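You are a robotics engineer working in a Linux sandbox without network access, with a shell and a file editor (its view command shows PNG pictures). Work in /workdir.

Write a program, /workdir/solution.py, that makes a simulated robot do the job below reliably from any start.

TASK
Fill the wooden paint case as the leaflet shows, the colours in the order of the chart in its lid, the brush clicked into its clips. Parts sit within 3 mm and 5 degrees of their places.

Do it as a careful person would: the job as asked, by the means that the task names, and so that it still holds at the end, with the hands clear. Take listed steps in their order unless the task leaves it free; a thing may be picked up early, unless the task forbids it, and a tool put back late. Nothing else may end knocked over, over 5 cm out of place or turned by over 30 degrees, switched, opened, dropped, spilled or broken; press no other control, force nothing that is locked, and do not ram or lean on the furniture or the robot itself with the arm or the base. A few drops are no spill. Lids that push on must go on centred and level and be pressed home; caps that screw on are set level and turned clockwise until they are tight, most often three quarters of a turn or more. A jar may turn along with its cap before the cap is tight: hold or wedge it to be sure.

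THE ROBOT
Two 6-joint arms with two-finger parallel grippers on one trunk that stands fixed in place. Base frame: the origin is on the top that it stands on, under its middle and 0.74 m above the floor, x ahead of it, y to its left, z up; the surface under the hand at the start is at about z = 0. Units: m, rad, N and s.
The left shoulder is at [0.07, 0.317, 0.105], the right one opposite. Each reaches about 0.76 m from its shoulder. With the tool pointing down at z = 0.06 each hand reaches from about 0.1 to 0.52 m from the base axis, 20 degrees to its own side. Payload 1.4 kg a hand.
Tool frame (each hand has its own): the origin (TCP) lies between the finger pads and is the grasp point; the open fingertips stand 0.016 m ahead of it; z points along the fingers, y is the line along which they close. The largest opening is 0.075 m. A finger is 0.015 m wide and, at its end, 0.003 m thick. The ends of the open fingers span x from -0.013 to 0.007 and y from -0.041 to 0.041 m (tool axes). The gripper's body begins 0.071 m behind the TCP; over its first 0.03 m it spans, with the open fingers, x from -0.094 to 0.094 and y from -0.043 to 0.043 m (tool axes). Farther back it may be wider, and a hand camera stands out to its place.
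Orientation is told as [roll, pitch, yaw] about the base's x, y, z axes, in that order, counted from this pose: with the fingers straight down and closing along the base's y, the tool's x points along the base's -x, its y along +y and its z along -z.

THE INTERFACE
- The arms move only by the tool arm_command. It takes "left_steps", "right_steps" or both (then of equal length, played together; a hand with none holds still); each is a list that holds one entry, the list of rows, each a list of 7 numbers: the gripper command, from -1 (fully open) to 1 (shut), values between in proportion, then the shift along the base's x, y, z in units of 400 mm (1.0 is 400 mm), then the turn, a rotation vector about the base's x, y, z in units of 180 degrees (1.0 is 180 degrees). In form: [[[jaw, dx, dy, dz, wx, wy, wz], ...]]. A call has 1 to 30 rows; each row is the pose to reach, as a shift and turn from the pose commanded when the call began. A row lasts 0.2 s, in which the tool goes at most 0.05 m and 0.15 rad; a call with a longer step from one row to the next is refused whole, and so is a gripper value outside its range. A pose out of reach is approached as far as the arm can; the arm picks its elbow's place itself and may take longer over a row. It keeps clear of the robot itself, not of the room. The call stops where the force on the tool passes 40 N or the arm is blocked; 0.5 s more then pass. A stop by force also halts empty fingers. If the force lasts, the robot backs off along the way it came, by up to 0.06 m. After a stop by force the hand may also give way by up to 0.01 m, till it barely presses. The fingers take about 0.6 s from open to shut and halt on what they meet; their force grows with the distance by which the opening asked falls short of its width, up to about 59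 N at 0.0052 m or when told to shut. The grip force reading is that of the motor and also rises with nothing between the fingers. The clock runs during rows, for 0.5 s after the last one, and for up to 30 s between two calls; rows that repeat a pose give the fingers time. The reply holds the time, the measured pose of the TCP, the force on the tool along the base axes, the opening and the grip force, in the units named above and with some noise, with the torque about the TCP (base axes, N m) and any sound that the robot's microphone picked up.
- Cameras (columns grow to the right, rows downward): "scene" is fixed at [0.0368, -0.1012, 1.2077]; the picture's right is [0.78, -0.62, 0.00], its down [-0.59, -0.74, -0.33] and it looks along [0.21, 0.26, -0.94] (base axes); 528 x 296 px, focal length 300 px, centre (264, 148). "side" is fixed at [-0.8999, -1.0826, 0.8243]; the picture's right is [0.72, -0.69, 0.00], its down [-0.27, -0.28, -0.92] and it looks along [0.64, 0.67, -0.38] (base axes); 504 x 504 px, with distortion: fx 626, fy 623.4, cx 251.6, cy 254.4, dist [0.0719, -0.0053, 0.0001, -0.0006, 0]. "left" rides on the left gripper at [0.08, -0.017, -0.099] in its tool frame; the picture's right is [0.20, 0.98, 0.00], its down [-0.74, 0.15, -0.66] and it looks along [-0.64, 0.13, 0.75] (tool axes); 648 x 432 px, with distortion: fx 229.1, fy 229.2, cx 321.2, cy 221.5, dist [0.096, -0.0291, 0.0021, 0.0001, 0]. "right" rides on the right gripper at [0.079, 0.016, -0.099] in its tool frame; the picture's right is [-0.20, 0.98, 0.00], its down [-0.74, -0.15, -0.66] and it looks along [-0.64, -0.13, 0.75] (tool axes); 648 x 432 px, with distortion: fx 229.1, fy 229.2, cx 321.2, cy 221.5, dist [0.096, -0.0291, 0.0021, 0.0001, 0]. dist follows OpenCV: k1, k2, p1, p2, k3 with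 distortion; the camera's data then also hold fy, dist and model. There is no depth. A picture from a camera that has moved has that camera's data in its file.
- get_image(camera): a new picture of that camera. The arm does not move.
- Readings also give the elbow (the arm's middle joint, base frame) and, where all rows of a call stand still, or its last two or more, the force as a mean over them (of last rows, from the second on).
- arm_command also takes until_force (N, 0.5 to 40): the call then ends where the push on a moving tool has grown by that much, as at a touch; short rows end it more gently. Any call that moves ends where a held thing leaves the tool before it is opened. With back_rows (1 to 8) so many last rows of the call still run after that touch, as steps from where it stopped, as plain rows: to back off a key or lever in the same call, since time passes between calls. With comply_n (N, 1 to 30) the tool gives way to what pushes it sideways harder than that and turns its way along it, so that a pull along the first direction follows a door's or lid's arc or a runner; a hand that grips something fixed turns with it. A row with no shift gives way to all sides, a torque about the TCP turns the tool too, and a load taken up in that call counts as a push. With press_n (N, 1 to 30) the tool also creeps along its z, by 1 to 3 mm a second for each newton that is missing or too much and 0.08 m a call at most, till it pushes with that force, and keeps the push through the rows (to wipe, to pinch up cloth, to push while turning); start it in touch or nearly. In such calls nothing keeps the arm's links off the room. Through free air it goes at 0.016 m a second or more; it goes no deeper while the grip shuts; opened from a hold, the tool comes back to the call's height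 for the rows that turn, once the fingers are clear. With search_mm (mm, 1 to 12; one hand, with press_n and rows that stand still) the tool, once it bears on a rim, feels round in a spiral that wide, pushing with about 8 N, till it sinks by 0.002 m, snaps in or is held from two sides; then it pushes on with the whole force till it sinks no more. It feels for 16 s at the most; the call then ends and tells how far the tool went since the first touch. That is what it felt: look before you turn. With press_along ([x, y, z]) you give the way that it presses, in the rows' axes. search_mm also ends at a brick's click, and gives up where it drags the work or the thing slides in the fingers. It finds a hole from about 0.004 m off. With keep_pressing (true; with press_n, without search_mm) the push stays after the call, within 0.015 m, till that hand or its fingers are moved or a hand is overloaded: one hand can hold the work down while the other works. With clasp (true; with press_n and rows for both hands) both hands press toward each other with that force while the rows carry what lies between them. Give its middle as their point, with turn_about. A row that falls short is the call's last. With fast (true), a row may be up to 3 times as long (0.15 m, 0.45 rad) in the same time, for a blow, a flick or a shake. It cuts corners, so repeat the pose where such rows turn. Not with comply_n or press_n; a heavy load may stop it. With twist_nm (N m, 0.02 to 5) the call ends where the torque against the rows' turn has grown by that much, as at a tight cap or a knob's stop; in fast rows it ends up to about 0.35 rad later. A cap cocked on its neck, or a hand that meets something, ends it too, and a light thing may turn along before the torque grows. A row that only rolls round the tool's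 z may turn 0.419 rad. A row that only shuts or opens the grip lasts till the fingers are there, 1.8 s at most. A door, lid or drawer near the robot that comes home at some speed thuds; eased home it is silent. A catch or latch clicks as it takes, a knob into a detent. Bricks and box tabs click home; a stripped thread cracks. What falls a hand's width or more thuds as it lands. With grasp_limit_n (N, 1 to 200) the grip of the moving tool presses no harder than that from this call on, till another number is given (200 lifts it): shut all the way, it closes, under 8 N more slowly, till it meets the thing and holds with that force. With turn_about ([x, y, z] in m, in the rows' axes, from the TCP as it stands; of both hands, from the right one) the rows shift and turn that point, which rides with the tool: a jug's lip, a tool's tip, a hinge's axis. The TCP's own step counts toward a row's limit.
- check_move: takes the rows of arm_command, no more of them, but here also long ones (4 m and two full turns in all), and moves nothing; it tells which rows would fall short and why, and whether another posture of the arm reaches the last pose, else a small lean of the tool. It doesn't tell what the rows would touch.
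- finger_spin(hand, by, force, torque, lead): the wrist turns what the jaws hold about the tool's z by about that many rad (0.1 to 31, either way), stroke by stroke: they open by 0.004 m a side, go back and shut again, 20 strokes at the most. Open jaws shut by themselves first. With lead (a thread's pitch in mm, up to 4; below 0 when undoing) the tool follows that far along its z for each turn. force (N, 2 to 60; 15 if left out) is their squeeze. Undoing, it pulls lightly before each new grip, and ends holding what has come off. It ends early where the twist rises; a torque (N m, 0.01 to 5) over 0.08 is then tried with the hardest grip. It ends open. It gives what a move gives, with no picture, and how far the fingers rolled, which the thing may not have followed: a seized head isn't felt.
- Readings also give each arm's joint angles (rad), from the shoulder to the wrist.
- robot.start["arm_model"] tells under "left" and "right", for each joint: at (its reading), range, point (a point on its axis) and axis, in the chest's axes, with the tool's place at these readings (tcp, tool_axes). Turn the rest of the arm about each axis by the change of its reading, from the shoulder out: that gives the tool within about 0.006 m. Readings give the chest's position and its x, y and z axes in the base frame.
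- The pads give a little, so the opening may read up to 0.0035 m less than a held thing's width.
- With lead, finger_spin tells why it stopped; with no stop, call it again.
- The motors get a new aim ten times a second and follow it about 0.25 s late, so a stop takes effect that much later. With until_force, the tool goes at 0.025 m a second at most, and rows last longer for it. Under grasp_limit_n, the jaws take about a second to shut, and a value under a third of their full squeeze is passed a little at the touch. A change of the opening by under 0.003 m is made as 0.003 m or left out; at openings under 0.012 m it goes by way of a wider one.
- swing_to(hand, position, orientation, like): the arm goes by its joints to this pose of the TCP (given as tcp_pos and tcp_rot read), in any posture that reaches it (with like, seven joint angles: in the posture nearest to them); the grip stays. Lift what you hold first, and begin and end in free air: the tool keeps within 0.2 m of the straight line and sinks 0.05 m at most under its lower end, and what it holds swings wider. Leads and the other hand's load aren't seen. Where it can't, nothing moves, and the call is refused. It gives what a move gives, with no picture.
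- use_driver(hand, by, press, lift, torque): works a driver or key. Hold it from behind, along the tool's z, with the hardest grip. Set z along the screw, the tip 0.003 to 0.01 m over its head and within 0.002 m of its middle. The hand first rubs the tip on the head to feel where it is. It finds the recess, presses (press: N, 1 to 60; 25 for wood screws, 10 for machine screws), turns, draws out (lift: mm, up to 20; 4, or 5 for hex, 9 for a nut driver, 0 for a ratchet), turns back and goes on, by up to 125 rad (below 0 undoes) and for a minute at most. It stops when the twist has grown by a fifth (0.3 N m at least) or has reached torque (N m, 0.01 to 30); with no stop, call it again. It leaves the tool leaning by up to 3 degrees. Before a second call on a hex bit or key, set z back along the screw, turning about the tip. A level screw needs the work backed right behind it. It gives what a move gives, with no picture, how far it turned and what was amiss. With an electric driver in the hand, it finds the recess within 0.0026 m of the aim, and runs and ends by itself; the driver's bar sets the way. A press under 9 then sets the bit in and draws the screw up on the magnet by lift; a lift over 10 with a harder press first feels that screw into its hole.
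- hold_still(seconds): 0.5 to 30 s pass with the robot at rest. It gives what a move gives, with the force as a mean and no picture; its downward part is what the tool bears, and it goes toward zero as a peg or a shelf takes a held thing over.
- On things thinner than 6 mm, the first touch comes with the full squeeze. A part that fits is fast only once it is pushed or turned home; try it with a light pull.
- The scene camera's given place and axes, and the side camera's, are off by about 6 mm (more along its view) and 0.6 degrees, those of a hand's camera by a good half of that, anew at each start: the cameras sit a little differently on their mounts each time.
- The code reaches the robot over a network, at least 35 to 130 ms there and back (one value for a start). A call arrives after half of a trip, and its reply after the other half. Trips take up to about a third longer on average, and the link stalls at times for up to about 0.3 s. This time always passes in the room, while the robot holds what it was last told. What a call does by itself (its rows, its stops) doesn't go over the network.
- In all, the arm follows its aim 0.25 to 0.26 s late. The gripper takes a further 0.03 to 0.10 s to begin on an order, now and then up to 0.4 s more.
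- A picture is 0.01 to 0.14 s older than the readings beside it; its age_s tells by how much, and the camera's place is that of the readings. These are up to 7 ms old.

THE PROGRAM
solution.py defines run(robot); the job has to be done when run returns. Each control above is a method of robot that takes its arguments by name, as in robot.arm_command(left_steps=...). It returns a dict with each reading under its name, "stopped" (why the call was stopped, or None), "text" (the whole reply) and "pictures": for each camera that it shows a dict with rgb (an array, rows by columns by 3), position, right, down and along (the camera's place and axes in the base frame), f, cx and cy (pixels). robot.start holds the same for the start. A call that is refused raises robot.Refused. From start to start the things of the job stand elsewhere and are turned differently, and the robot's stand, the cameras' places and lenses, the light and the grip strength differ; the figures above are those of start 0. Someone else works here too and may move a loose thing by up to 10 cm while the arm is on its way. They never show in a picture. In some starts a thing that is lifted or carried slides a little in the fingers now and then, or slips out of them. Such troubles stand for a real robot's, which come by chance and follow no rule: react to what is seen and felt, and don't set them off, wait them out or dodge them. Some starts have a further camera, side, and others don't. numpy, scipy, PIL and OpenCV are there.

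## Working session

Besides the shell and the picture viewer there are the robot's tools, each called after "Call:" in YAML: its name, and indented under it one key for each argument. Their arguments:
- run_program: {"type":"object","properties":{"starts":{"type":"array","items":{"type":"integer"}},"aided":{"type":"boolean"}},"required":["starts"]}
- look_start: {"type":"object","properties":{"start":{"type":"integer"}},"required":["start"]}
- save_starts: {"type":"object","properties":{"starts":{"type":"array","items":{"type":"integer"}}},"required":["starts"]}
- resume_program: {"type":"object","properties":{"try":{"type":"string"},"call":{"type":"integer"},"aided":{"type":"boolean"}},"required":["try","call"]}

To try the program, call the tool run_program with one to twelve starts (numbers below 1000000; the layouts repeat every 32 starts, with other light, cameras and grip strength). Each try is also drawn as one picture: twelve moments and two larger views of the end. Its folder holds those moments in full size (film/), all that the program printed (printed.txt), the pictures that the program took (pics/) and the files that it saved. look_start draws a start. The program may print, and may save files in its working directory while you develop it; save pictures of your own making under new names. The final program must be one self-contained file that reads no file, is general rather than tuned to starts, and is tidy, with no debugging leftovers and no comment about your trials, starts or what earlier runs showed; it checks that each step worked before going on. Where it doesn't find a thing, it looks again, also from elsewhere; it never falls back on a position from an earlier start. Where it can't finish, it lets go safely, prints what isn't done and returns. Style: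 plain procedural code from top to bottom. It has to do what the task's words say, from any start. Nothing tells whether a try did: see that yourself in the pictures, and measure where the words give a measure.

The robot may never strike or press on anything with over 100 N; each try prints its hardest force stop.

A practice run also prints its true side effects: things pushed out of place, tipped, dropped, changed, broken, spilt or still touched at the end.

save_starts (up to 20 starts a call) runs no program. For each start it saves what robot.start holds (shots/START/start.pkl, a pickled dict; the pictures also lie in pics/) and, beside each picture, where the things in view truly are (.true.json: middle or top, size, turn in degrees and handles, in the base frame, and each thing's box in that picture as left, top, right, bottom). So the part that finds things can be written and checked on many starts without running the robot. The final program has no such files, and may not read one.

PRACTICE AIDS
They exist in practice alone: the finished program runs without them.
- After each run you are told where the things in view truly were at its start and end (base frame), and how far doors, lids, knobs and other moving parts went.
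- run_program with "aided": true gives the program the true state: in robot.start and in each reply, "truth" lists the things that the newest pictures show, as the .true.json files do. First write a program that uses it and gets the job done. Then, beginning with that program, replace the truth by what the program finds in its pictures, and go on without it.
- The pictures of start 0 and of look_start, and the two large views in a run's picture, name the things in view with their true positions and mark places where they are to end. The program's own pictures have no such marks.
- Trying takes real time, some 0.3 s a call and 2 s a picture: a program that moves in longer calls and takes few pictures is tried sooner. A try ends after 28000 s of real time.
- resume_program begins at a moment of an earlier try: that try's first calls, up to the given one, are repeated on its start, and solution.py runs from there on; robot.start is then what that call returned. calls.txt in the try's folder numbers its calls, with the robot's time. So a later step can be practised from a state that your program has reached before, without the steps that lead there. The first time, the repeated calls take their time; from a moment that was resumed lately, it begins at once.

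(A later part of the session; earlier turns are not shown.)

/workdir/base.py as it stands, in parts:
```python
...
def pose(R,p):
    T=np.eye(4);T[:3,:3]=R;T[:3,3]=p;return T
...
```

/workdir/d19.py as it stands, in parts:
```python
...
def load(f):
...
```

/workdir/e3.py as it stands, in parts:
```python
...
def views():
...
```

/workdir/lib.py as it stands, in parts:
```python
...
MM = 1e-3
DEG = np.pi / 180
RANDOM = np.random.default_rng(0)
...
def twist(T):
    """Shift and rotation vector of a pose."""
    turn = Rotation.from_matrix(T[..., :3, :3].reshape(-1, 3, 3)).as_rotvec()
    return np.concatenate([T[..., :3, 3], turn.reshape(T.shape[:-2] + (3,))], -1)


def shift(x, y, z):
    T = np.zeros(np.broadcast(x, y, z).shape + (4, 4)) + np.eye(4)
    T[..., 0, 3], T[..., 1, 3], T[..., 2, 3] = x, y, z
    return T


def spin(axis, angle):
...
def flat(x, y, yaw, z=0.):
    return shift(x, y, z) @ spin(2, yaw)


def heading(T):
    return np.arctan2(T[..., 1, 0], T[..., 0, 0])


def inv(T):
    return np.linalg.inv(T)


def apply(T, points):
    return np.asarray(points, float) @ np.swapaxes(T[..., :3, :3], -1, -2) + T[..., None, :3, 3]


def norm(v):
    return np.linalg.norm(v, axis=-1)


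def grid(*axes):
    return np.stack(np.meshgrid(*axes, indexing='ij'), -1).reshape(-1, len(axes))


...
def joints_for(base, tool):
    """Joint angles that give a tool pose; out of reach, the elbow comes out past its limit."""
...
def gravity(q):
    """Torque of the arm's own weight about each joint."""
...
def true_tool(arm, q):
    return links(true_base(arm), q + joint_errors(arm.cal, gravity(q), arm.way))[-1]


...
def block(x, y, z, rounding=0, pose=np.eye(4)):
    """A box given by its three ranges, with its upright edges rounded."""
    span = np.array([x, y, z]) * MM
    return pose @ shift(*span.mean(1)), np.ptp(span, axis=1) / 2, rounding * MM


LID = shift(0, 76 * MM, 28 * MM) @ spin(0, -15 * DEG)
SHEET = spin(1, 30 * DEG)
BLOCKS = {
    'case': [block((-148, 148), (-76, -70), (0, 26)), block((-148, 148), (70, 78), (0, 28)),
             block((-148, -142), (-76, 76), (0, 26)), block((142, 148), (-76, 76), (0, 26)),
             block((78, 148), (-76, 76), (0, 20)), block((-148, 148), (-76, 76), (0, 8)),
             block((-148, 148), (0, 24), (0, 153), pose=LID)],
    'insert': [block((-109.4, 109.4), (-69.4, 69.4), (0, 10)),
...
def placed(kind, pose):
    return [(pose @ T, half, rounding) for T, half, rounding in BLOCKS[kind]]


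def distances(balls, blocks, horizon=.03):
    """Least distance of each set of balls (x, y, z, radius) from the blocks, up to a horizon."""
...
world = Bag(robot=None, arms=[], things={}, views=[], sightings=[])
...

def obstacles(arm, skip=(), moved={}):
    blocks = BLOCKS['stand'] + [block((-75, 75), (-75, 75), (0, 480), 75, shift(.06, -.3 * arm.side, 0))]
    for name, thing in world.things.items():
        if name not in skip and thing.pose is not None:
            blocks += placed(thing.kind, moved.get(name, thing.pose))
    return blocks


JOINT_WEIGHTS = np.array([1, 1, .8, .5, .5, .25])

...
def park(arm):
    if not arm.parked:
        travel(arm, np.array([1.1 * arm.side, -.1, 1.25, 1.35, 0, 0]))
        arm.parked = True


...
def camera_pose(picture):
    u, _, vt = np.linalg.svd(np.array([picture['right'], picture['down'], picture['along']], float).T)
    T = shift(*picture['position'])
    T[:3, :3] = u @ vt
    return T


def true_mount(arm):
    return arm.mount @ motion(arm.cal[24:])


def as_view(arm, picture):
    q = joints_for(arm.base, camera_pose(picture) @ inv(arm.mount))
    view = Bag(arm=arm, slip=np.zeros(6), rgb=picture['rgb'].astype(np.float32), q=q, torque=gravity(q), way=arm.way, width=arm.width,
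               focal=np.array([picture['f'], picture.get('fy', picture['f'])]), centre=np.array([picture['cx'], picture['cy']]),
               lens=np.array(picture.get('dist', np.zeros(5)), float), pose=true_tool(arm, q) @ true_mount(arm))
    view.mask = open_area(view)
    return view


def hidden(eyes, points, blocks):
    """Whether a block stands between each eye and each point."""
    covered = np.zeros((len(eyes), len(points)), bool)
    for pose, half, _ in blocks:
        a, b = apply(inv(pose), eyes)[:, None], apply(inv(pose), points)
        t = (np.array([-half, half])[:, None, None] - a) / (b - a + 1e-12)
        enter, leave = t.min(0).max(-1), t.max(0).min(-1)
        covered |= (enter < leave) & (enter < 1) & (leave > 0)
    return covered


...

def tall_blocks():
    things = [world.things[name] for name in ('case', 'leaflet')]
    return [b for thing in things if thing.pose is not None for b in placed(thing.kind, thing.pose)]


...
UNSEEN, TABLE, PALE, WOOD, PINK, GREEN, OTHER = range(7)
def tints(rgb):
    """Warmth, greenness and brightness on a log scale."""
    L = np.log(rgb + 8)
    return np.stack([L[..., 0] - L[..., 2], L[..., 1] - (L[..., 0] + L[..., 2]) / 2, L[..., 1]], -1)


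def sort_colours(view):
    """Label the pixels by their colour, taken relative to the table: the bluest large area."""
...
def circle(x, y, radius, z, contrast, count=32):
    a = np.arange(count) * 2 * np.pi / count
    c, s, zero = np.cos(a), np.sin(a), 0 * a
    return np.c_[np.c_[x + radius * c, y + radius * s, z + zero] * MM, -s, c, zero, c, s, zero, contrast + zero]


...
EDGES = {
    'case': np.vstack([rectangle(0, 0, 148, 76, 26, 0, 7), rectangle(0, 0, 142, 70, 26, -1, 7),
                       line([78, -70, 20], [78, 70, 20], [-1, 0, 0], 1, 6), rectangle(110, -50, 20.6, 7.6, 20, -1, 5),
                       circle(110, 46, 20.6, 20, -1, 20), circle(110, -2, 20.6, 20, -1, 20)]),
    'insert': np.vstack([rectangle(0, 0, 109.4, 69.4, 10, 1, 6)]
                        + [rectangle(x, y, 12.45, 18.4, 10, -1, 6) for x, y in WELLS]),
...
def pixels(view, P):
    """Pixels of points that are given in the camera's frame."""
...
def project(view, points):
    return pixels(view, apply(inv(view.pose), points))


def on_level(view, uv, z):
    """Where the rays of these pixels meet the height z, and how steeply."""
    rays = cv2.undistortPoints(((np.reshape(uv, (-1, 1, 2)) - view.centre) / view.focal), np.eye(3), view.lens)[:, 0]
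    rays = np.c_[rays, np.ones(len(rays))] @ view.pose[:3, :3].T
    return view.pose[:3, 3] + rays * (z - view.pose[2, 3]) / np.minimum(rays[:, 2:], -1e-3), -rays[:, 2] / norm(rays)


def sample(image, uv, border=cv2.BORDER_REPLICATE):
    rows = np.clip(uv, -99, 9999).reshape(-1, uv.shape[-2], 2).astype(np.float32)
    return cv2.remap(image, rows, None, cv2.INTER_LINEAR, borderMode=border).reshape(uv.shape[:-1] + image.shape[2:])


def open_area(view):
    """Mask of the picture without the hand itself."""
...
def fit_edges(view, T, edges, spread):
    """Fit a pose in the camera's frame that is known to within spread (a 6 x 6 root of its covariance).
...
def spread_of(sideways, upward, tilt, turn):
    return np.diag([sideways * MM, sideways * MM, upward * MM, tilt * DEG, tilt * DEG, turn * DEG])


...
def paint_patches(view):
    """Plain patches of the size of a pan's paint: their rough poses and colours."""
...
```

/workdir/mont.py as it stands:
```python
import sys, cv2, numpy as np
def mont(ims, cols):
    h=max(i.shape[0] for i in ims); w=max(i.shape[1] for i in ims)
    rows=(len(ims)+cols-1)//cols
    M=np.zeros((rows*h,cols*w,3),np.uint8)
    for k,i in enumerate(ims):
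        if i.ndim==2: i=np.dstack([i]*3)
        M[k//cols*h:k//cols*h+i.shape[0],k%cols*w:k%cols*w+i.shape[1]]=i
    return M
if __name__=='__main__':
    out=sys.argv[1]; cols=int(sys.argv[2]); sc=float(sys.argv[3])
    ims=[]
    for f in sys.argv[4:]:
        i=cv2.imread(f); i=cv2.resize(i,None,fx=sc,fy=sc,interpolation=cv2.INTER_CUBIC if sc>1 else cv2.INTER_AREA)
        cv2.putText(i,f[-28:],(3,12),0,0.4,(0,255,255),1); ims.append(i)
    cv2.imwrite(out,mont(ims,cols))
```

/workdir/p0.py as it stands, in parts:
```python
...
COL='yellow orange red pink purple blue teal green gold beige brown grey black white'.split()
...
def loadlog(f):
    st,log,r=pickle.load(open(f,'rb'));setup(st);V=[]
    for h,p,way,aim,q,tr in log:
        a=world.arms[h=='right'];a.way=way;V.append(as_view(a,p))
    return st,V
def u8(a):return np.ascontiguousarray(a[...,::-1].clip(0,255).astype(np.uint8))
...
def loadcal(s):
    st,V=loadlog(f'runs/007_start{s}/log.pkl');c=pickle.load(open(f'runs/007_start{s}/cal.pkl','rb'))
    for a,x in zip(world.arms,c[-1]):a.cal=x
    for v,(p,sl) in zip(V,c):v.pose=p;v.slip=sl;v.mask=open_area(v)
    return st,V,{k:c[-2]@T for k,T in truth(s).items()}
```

View /workdir/v/a.png

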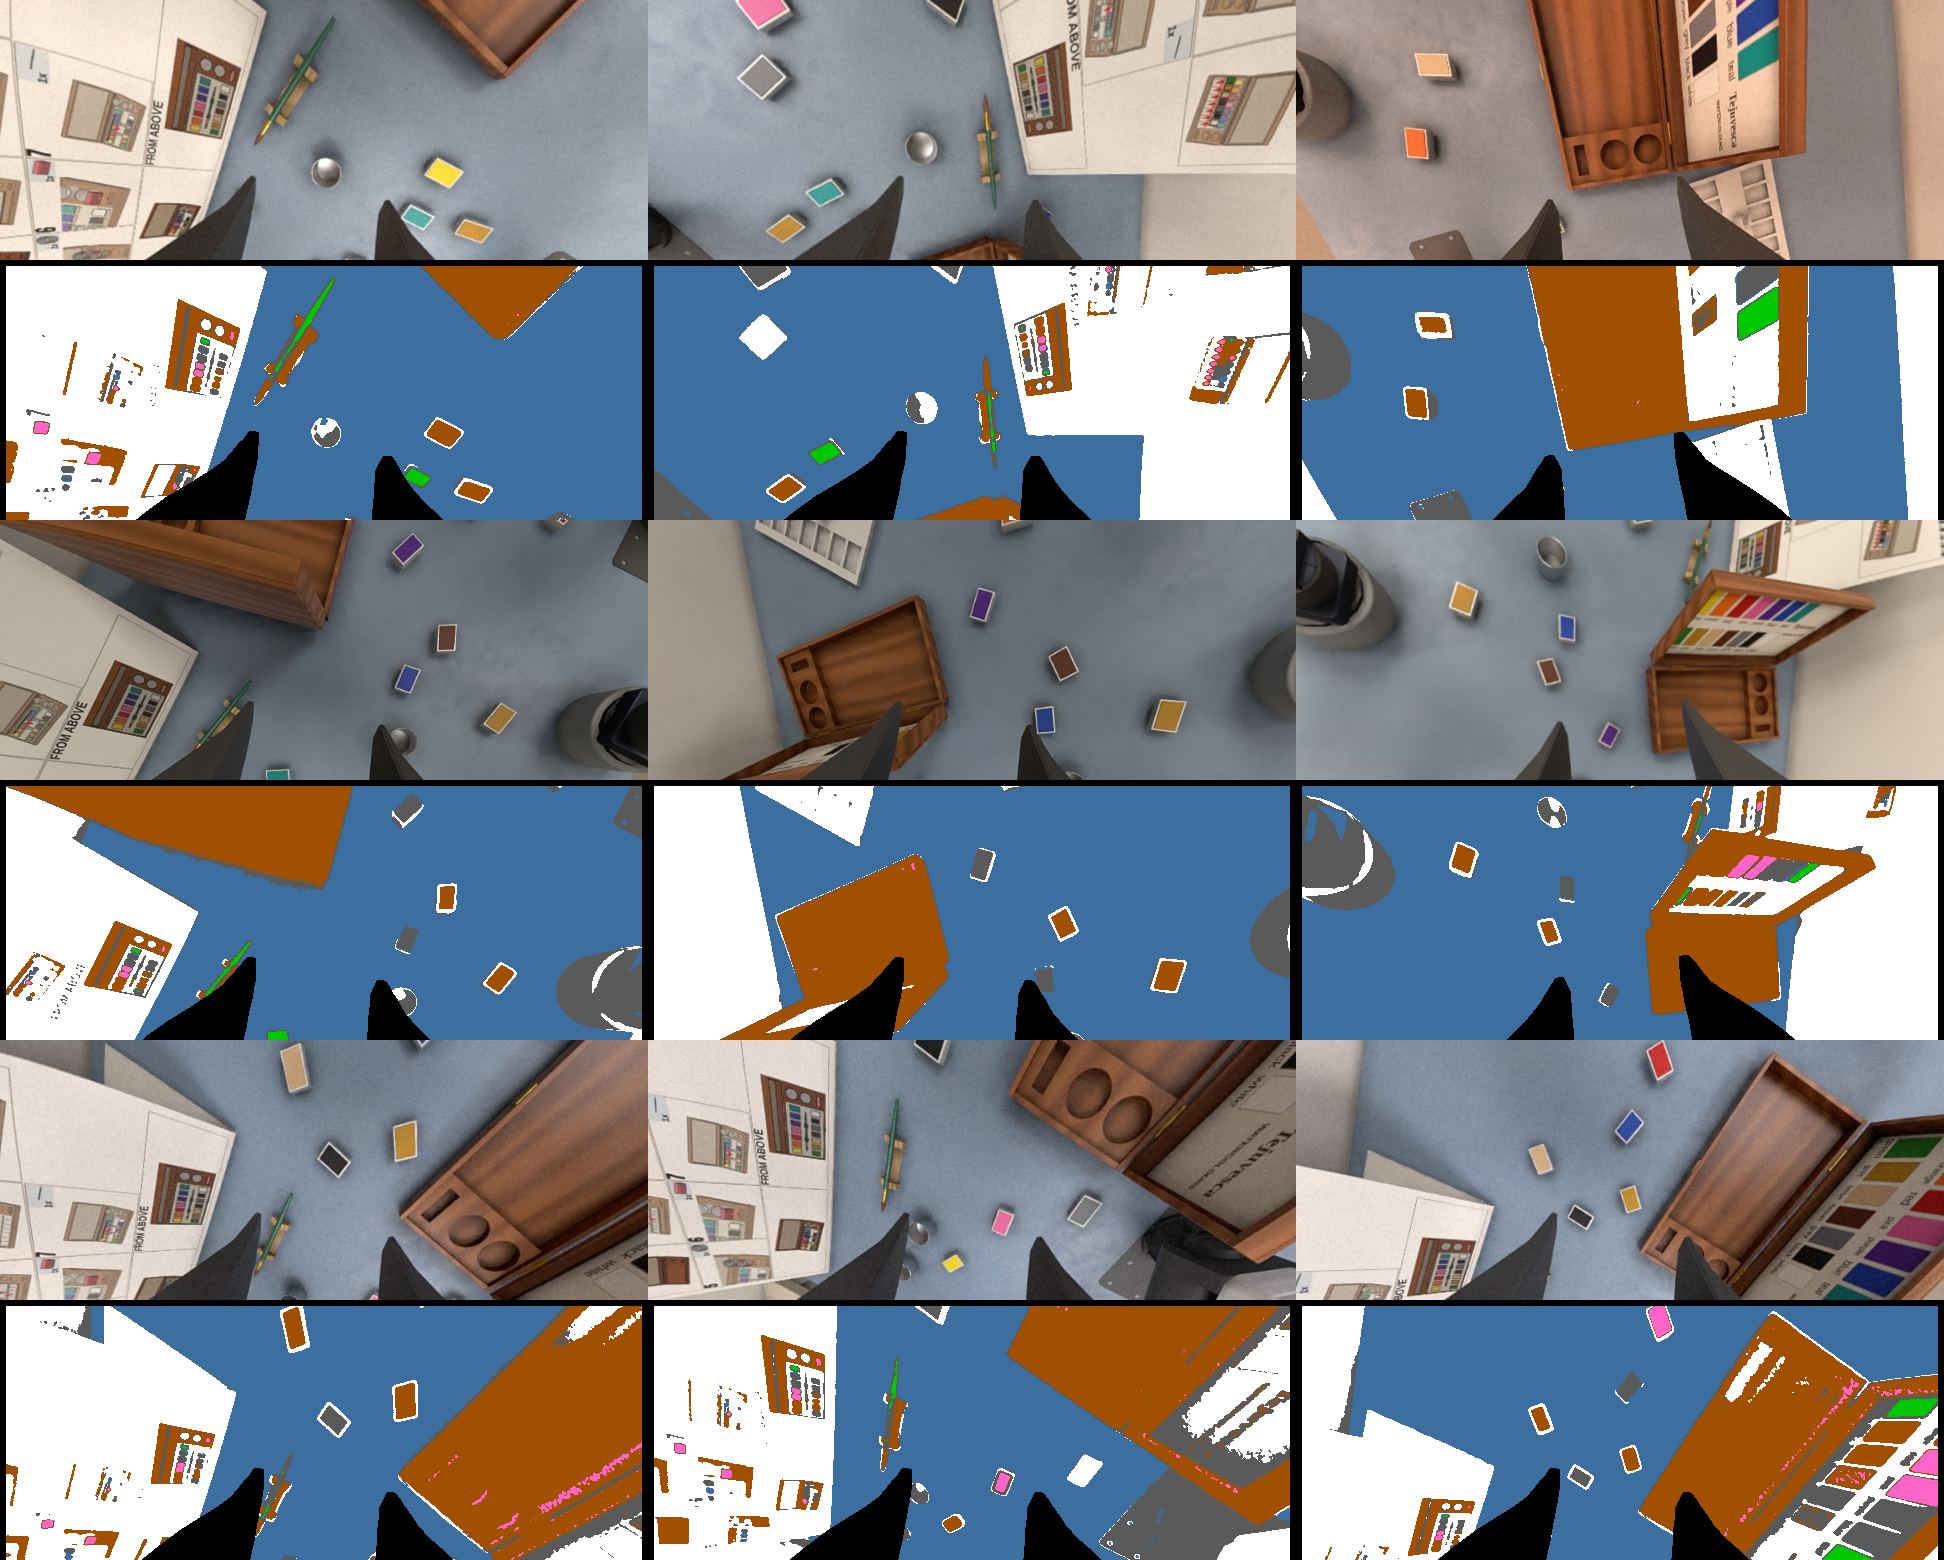

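```bash
cd /workdir; cat > src/g_find.py <<'E'

# ---------------------------------------------------------------- finding things by their colours

def probes(points, *labels):
    """Points of a thing (mm) with the colours that they may show."""
    return np.array(points, float) * MM, np.isin(np.arange(7), labels)


def outline(half_x, half_y, z, count=4):
    along = np.linspace(-1, 1, count)
    return np.vstack([grid(along * half_x, [-half_y, half_y], [z]), grid([-half_x, half_x], along[1:-1] * half_y, [z])])


def on_lid(x, y, z):
    return apply(LID, grid(x, y, z) * MM) / MM


def on_sheet(y, z):
    return apply(SHEET, grid([0], y, z) * MM) / MM


ROUND = circle(0, 0, 1, 0, 0, 12)[:, :3] / MM
PROBES = {
    'case': [probes(np.vstack([outline(143, 72, 24, 5), outline(100, 30, 10, 3)]), WOOD, PINK),
             probes(on_lid([-140, -50, 50, 140], [12], [146]), WOOD, PINK),
             probes(np.vstack([grid([-120, -40, 40, 120], [-88], [12]), grid([-160, 160], [-50, 0, 50], [12])]), TABLE)],
    'leaflet': [probes(on_sheet(np.linspace(-202, 202, 6), [10, 30]), PALE), probes(on_sheet([-202, 202], [80, 160, 240]), PALE),
                probes(grid([-7, -25], np.linspace(-200, 200, 5), [0]), TABLE),
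                probes(grid([5, 20], [218, 235], [6]), TABLE), probes(grid([5, 20], [-218, -235], [6]), TABLE)],
    'insert': [probes(np.vstack([outline(106, 66, 10, 5), outline(70, 12, 10, 3)]), PALE),
               probes(np.vstack([outline(116, 76, 6, 5), outline(130, 90, 6)]), TABLE, WOOD)],
    'eraser': [probes(np.vstack([outline(18, 5, 25), outline(18, 5, 12, 2)]), PINK),
               probes(np.vstack([outline(24, 12, 27), outline(26, 14, 10, 2)]), TABLE, PALE, WOOD, OTHER)],
    'dipper': [probes(np.vstack([ROUND * 17.5, ROUND[::3] * 8]) + [0, 0, 34], PALE, OTHER),
               probes(ROUND * 23 + [0, 0, 34], TABLE, WOOD)],
    'brush': [probes(grid(np.linspace(-78, 37, 12), [0], [0]), GREEN, OTHER), probes(grid([-50, -20, 0, 20], [0], [0]), GREEN),
              probes(grid([45, 55, 65, 75], [0], [0]), WOOD, PINK),
              probes(np.vstack([grid([-75, -55, 55, 75], [-7, 7], [0]), grid([-91, 91], [0], [0])]), TABLE, PALE)],
}


def agreement(kind, views, poses):
    """For each pose and each group of probes, how well the views bear it out (0.5 where unseen)."""
    points = apply(poses, np.vstack([p for p, _ in PROBES[kind]]))
    allowed = np.vstack([np.tile(a, (len(p), 1)) for p, a in PROBES[kind]])
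    votes, count = np.zeros((2,) + points.shape[:2])
    centres = poses[:, :3, 3] + [0, 0, .015]
    for view in views:
        ray = view.pose[:3, 3] - centres
        weight = np.minimum(1, (.3 / norm(ray)) ** 2) * np.clip(ray[:, 2] / norm(ray) / .3 - 1, 0, 1)
        use = np.flatnonzero((weight > .05) & ~hidden(view.pose[None, :3, 3], centres, tall_blocks(kind))[0])
        P = apply(inv(view.pose), points[use])
        uv = np.clip(pixels(view, P) + .5, 0, np.array(view.labels.shape[::-1]) - 1).astype(int)
        labels = view.labels[uv[..., 1], uv[..., 0]] * (P[..., 2] > .03)
        votes[use] += weight[use, None] * allowed[np.arange(len(allowed)), labels]
        count[use] += weight[use, None] * (labels > 0)
    share = (votes + .02) / (count + .04)
    ends = np.cumsum([len(p) for p, _ in PROBES[kind]])
    return np.stack([group.mean(1) for group in np.split(share, ends[:-1], 1)], 1)


def vacant(poses, name):
    """Whether these poses lie within the workspace and off all other things."""
    balls = np.c_[poses[:, :2, 3], np.full(len(poses), .008), np.full(len(poses), .005)]
    return (distances(balls[:, None], standing(skip=[name])) > 0) & (norm(poses[:, :2, 3] - [.06, 0]) < 1.1)


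def search(thing, views, rest=np.eye(4), near=None):
    """The pose, resting as given, in which the views show this thing best, and its agreement."""
    points, allowed = PROBES[thing.kind][0]
    points = apply(rest, points)
    seeds = []
    for view in views:
        spots = np.argwhere(allowed[view.labels[::2, ::2]])[:, ::-1] * 2.
        if len(spots):
            ground, steep = on_level(view, spots[RANDOM.integers(len(spots), size=min(2000, 3 * len(spots)))], points[:, 2].mean())
            seeds += list(ground[steep > .4])
    seeds = np.reshape(seeds, (-1, 3))
    yaws = RANDOM.uniform(-np.pi, np.pi, len(seeds)) / (3 if thing.kind == 'leaflet' else 1)
    anchor = points[RANDOM.integers(len(points), size=len(seeds))]
    poses = flat(seeds[:, 0], seeds[:, 1], yaws) @ shift(-anchor[:, 0], -anchor[:, 1], 0)
    if near is not None:
        poses = poses[norm(poses[:, :2, 3] - near[:2, 3]) < .16]
    poses = RANDOM.permutation(poses[vacant(poses, thing.name)])[:4000] if len(poses) else poses
    if not len(poses):
        return None, 0
    scores = agreement(thing.kind, views, poses @ rest).mean(1)
    size = np.ptp(points[:, :2], axis=0).max()
    for step, keep in enumerate((40, 30, 20, 10, 6, 4, 3, 2, 1)):
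        poses = poses[np.argsort(-scores)[:keep]]
        jolt = RANDOM.normal(size=(3, len(poses), 20 + 6 * step)) * .65 ** step
        jolt[:, :, 0] = 0
        tries = poses[:, None] @ flat(.12 * size * jolt[0], .12 * size * jolt[1], .3 * jolt[2])
        scores = agreement(thing.kind, views, tries.reshape(-1, 4, 4) @ rest).mean(1) * vacant(tries.reshape(-1, 4, 4), thing.name)
        scores = scores.reshape(tries.shape[:2])
        poses, scores = tries[np.arange(len(poses)), scores.argmax(1)], scores.max(1)
    return poses[0] @ rest, scores[0]


# The colours of the chart, in its order, as they look where the table looks like TABLE_COLOUR.
CHART = {'yellow': (222, 200, 36), 'orange': (222, 112, 50), 'red': (194, 57, 50), 'pink': (218, 103, 156),
         'purple': (92, 58, 140), 'blue': (56, 80, 158), 'teal': (48, 138, 140), 'green': (70, 137, 63),
         'gold': (175, 137, 57), 'beige': (218, 180, 131), 'brown': (102, 71, 60), 'grey': (115, 120, 127),
         'black': (46, 43, 43), 'white': (242, 243, 239)}
TABLE_COLOUR = np.array([128, 142, 156.])


def colour_misfit(tint):
    """How far a tint, taken relative to the table's, is from each colour of the chart."""
    return norm((tint[..., None, :] - tints(np.array(list(CHART.values()), float)) + tints(TABLE_COLOUR)) * [1, 1.3, .8])


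def loose_pans(view):
    """Pans that stand on the table in this view, each with its fit and its tint."""
    pans = []
    for patch in paint_patches(view):
        around = sample(view.labels == TABLE and view.labels, None) if False else None
    return pans

E
python3 - <<'E'
s=open('src/g_find.py').read()
a=s.index("def loose_pans")
s=s[:a]+'''def labels_at(view, points):
    uv = np.clip(project(view, points) + .5, 0, np.array(view.labels.shape[::-1]) - 1).astype(int)
    return view.labels[uv[..., 1], uv[..., 0]]


def loose_pans(view):
    """Pans that stand on the table in this view, each with its pose and its tint."""
    pans = []
    for patch in paint_patches(view):
        around = labels_at(view, apply(patch.pose, outline(22, 28, 12, 5) * MM))
        if (around == TABLE).sum() >= max(5, .45 * (around != UNSEEN).sum()):
            fit = fit_edges(view, inv(view.pose) @ patch.pose, EDGES['pan'], spread_of(2, 4, 2, 6))
            if fit.support > .45:
                pans.append(Bag(view=view, seen=fit.pose, tint=tints(patch.colour) - view.table))
    return pans

'''
open('src/g_find.py','w').write(s)
s=open('src/e_view.py').read()
s=s.replace('''def tall_blocks():
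    things = [world.things[name] for name in ('case', 'leaflet')]
''','''def tall_blocks(but=None):
    things = [world.things[name] for name in ('case', 'leaflet') if name != but]
''')
open('src/e_view.py','w').write(s)
s=open('src/d_move.py').read()
a=s.index("def obstacles");b=s.index("JOINT_WEIGHTS =")
s=s[:a]+'''def standing(skip=(), moved={}):
    """Blocks of the robot's stand and of all things whose places are known."""
    return BLOCKS['stand'] + [b for name, thing in world.things.items() if name not in skip and thing.pose is not None
                              for b in placed(thing.kind, moved.get(name, thing.pose))]


def obstacles(arm, skip=(), moved={}):
    """What an arm has to keep clear of while the other one is folded aside."""
    other = shift(.05, -.29 * arm.side, 0)
    walls = [block((0, 400), (-2000, 2000), (0, 2000), pose=spin(2, angle) @ shift(distance, 0, 0))
             for angle, distance in zip(WALL_ANGLES, world.table_reach)]
    return standing(skip, moved) + walls + [block((-65, 65), (-65, 65), (0, 480), 65, other),
                                            block((-130, 130), (-130, 130), (200, 520), 130, other)]


WALL_ANGLES = np.arange(-60, 31, 7.5) * DEG
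'''+s[b:]
s=s.replace("[1.1 * arm.side, -.1, 1.25, 1.35, 0, 0]","[1.1 * arm.side, -.42, 1.72, 1.45, 0, 0]")
open('src/d_move.py','w').write(s)
E
cat src/[a-g]_*.py > lib.py; cat > p4.py <<'E'
from p0 import *
import sys
ims=[];cols={c:[] for c in COL}
for s in(0,9,13,29,31):
    st,V,tr=loadcal(s);world.views=[]
    for v in V:sort_colours(v);world.views.append(v)
    world.things={n:Bag(name=n,kind=n.strip('12'),pose=None) for n in('case','leaflet','insert','brush','eraser','dipper1','dipper2')};n=[0,0,0]
    for v in V:
        for p in loose_pans(v):
            T=v.pose@p.seen;d=[norm((tr[c+' paint pan']-T)[:2,3]) for c in COL];k=np.argmin(d)
            if d[k]>.01:n[2]+=1;print('   false',T[:3,3],COL[colour_misfit(p.tint).argmin()],colour_misfit(p.tint).min().round(2));continue
            n[int(colour_misfit(p.tint).argmin()!=k)]+=1;cols[COL[k]].append(p.tint);world.things[COL[k]]=Bag(name=COL[k],kind='pan',pose=tr[COL[k]+' paint pan'])
    o=[]
    for name in list(world.things)[:7]:
        t=world.things[name];t0=time.time();P,sc=search(t,V,shift(0,0,.017*(name=='brush')));e=''
        g=agreement(t.kind,V,P[None])[0]
        if sc>.7:t.pose=P
        if name in('case','insert'):e=twist(inv(tr['wooden paint case' if name=='case' else 'white pan insert'])@P)[[0,1,5]]*[1e3,1e3,57.3]
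        o.append(f'{name} {sc:.2f}/{g.min():.2f} {e} {time.time()-t0:.1f}s')
    print(s,n,*o)
    for v in (V[1],V[2],V[16]):
        im=u8(v.rgb)
        for t in world.things.values():
            if t.pose is not None and t.kind!='pan':
                for k,(p,a) in enumerate(PROBES[t.kind]):
                    for u in project(v,apply(t.pose,p)):
                        if np.abs(u).max()<999:cv2.circle(im,tuple(np.int32(u*16)),18,(255,0,0) if a[TABLE] else (0,255,0),-1,cv2.LINE_AA,4)
        ims.append(im[:280])
for c in COL:
    X=np.array(cols[c]);m=np.median(X,0)+tints(TABLE_COLOUR);G=m[2];S=2*(G-m[1]);print(c,(np.exp([(S+m[0])/2,G,(S-m[0])/2])-8).round(),X.std(0),end='; ')
cv2.imwrite('v/a.png',mont(ims,3))
E
rm -f v/a.png; python3 p4.py
```

```text
   false [0.28 0.52 0.  ] beige 0.14
   false [ 0.56 -0.25 -0.  ] white 0.25
   false [0.61 0.16 0.  ] grey 0.36
0 [52, 0, 3] case 0.98/0.95 [ 0.74  1.03 -0.79] 0.3s leaflet 0.88/0.50  0.4s insert 0.98/0.98 [ 0.35  1.28 -0.53] 0.5s brush 0.58/0.36  0.3s eraser 0.90/0.83  0.4s dipper1 0.99/0.98  0.4s dipper2 0.89/0.87  0.4s
9 [67, 3, 0] case 0.97/0.92 [-3.5   1.11 -0.21] 0.3s leaflet 0.92/0.83  0.4s insert 0.98/0.98 [  0.64  -1.81 179.96] 0.5s brush 0.64/0.38  0.3s eraser 0.87/0.76  0.4s dipper1 0.98/0.98  0.4s dipper2 0.69/0.40  0.4s
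13 [75, 1, 0] case 0.87/0.66 [-4.46  1.67 -0.09] 0.3s leaflet 0.91/0.84  0.4s insert 0.98/0.98 [ 1.91 -0.98 -0.04] 0.5s brush 0.56/0.46  0.4s eraser 0.81/0.67  0.4s dipper1 0.99/0.99  0.4s dipper2 0.99/0.99  0.4s
29 [77, 1, 0] case 0.90/0.75 [-0.3  -2.07  0.23] 0.3s leaflet 0.95/0.85  0.4s insert 0.98/0.97 [  -0.96   -1.93 -179.27] 0.5s brush 0.92/0.78  0.4s eraser 0.85/0.78  0.4s dipper1 0.99/0.99  0.4s dipper2 0.99/0.98  0.4s
   false [0.47 0.23 0.  ] beige 0.27
   false [ 0.33 -0.51  0.01] beige 0.43
31 [65, 0, 2] case 0.98/0.96 [-3.3  -1.55 -0.53] 0.3s leaflet 0.86/0.50  0.4s insert 0.96/0.95 [  0.31  -1.72 178.84] 0.5s brush 0.68/0.43  0.4s eraser 0.82/0.64  0.4s dipper1 0.99/0.98  0.4s dipper2 0.71/0.58  0.4s
yellow [221. 194.  37.] [0.34 0.17 0.09]; orange [222. 111.  47.] [0.28 0.09 0.14]; red [197.  56.  52.] [0.18 0.07 0.19]; pink [215.  99. 146.] [0.05 0.05 0.1 ]; purple [ 89.  54. 131.] [0.02 0.07 0.13]; blue [ 57.  78. 155.] [0.16 0.01 0.15]; teal [ 52. 145. 144.] [0.24 0.12 0.09]; green [ 70. 132.  67.] [0.02 0.09 0.06]; gold [190. 142.  59.] [0.15 0.06 0.06]; beige [214. 185. 143.] [0.04 0.01 0.06]; brown [104.  71.  58.] [0.13 0.01 0.11]; grey [124. 124. 127.] [0.01 0.   0.09]; black [41. 40. 39.] [0.04 0.01 0.21]; white [229. 225. 218.] [0.04 0.01 0.04]; 
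```

View /workdir/v/a.png

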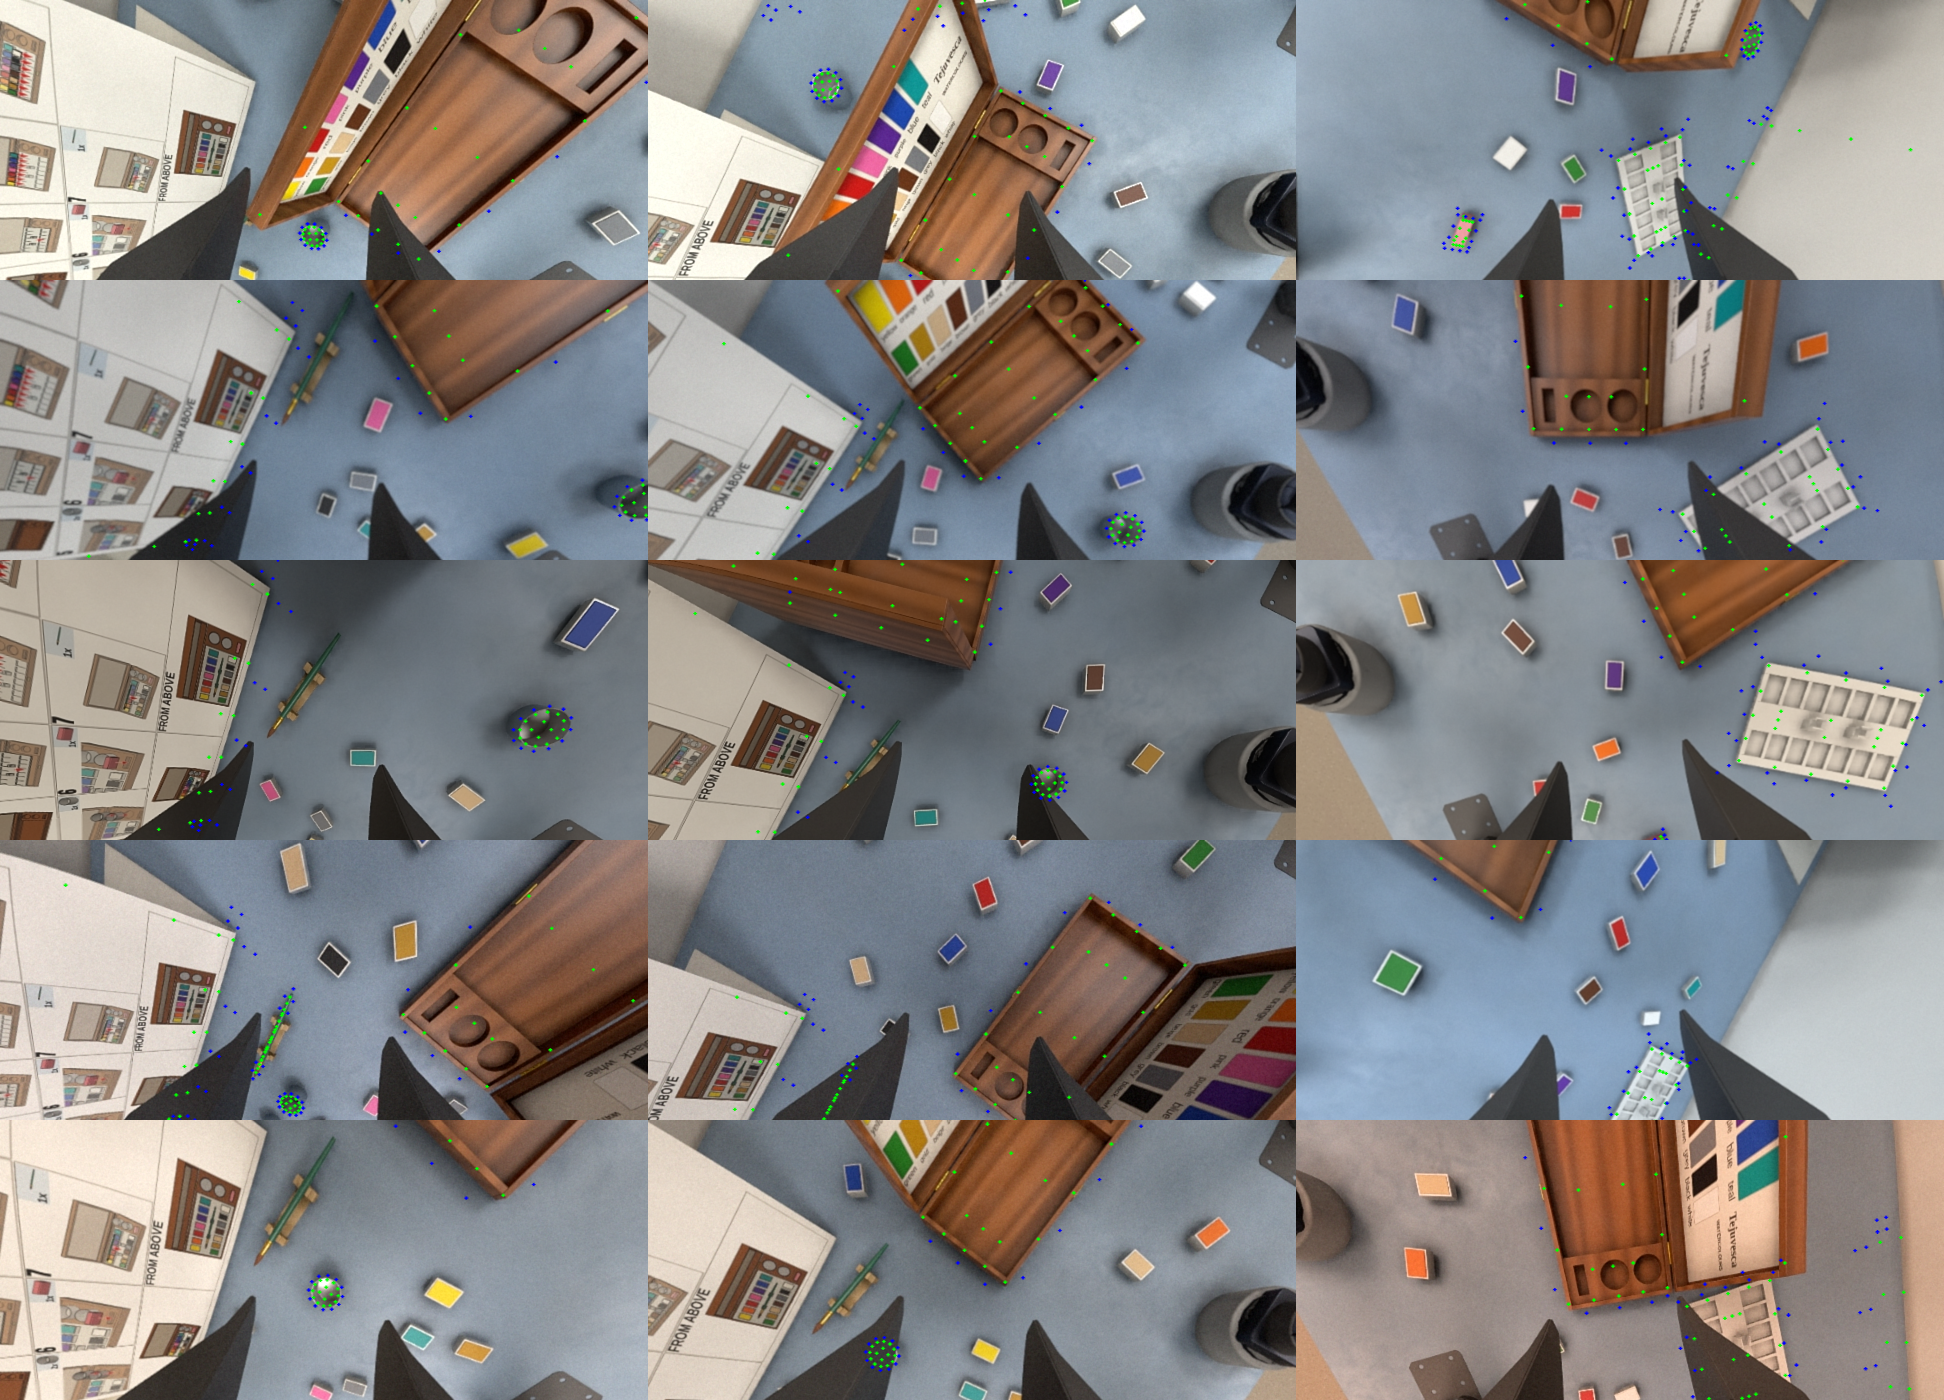

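```bash
cd /workdir; python3 - <<'E'
s=open('src/g_find.py').read()
s=s.replace("[probes(grid(np.linspace(-78, 37, 12), [0], [0]), GREEN, OTHER), probes(grid([-50, -20, 0, 20], [0], [0]), GREEN),","[probes(grid([-50, -30, -10, 10, 30], [0], [0]), GREEN), probes(grid(np.linspace(-78, 37, 12), [0], [0]), GREEN, OTHER),")
open('src/g_find.py','w').write(s)
s=open('src/e_view.py').read()
a=s.index("def as_view");b=s.index("def hidden")
s=s[:a]+'''def as_view(picture, arm=None):
    view = Bag(arm=arm, rgb=picture['rgb'].astype(np.float32), pose=camera_pose(picture), slip=np.zeros(6),
               focal=np.array([picture['f'], picture.get('fy', picture['f'])]),
               centre=np.array([picture['cx'], picture['cy']]), lens=np.array(picture.get('dist', np.zeros(5)), float))
    if arm:
        view.q = joints_for(arm.base, view.pose @ inv(arm.mount))
        view.torque, view.way, view.width = gravity(view.q), arm.way, arm.width
        view.pose = true_tool(arm, view.q) @ true_mount(arm)
    view.mask = open_area(view)
    sort_colours(view)
    return view


'''+s[b:]+'''
def extend_table(view):
    """The wall stands at the table's edge, so the arms keep within the table as far as it has been seen."""
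    table = cv2.morphologyEx(np.uint8(view.labels == TABLE), cv2.MORPH_OPEN, np.ones((5, 5), np.uint8))
    _, parts, stats, _ = cv2.connectedComponentsWithStats(table)
    spots = np.argwhere(((stats[:, 4] > .25 * stats[1:, 4].max(initial=1))[parts] * table)[::2, ::2])[:, ::-1] * 2.
    if len(spots):
        points, steep = on_level(view, spots, 0)
        reach = points[steep > .45, :2] @ [np.cos(WALL_ANGLES), np.sin(WALL_ANGLES)]
        world.table_reach = np.maximum(world.table_reach, reach.max(0, initial=0))

'''
open('src/e_view.py','w').write(s)
s=open('p0.py').read().replace("as_view(a,p)","as_view(p,a)");open('p0.py','w').write(s)
E
cat src/[a-g]_*.py > lib.py; cat > p5.py <<'E'
from p0 import *
for s in range(32):
    d=pickle.load(open(f'shots/{s}/start.pkl','rb'));world.table_reach=np.zeros(len(WALL_ANGLES));v=as_view(d['pictures']['scene']);extend_table(v);print(s,world.table_reach[[0,3,8,12]],end='')
ims=[]
for s in(29,13):
    st,V,tr=loadcal(s);world.things={n:Bag(name=n,kind=n,pose=None) for n in('case','leaflet')}
    world.things['case'].pose=tr['wooden paint case'];P,sc=search(world.things['leaflet'],V);print(sc,P[:2,3],heading(P)/DEG)
    y,z=np.meshgrid(np.arange(240,-240,-1),np.arange(360,-10,-1));pts=apply(P@SHEET,np.stack([0*y,y,z],-1)*MM)
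    I=np.array([np.where(sample(v.mask,project(v,pts),cv2.BORDER_CONSTANT)[...,None]>0,sample(v.rgb,project(v,pts)),np.nan) for v in V[:9]])
    im=u8(np.nan_to_num(np.nanmedian(I,0)));im[10::50,::2]=(0,0,255);im[::2,40::50]=(0,0,255);ims.append(cv2.resize(im,None,fx=1.5,fy=1.5))
cv2.imwrite('v/a.png',mont(ims,2))
E
rm -f v/a.png; python3 p5.py 2>&1 | grep -v Warn
```

```text
  im=u8(np.nan_to_num(np.nanmedian(I,0)));im[10::50,::2]=(0,0,255);im[::2,40::50]=(0,0,255);ims.append(cv2.resize(im,None,fx=1.5,fy=1.5))
0 [0.85 0.93 0.77 1.05]1 [0.71 0.79 0.78 1.14]2 [0.94 1.   0.78 0.91]3 [0.77 0.88 0.77 1.03]4 [0.92 0.9  0.79 0.82]5 [1.07 1.09 0.78 0.68]6 [1.1  1.11 0.76 0.7 ]7 [0.86 0.94 0.78 0.97]8 [1.04 1.08 0.79 0.85]9 [0.98 0.96 0.8  0.99]10 [1.03 1.07 0.79 0.76]11 [0.87 0.96 0.79 1.09]12 [0.95 1.   0.77 0.95]13 [0.94 0.97 0.79 1.03]14 [0.93 1.   0.8  0.9 ]15 [0.96 1.02 0.8  0.98]16 [1.11 1.12 0.78 0.72]17 [0.75 0.85 0.73 0.97]18 [1.03 1.07 0.79 1.01]19 [0.93 0.99 0.79 1.06]20 [1.08 1.09 0.75 0.71]21 [0.93 1.   0.79 0.73]22 [0.83 0.93 0.8  0.92]23 [1.03 1.04 0.78 0.75]24 [0.6  0.64 1.13 1.23]25 [0.72 0.75 0.71 0.77]26 [0.68 0.77 0.76 1.16]27 [0.79 0.9  0.79 0.9 ]28 [0.84 0.88 0.78 0.91]29 [0.92 0.98 0.78 0.98]30 [0.89 0.99 0.82 0.96]31 [0.8  0.88 0.79 1.  ]0.9502267198536805 [0.55 0.49] 0.3231415225317176
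0.9037522764934967 [0.54 0.37] 1.6058996527690073
```

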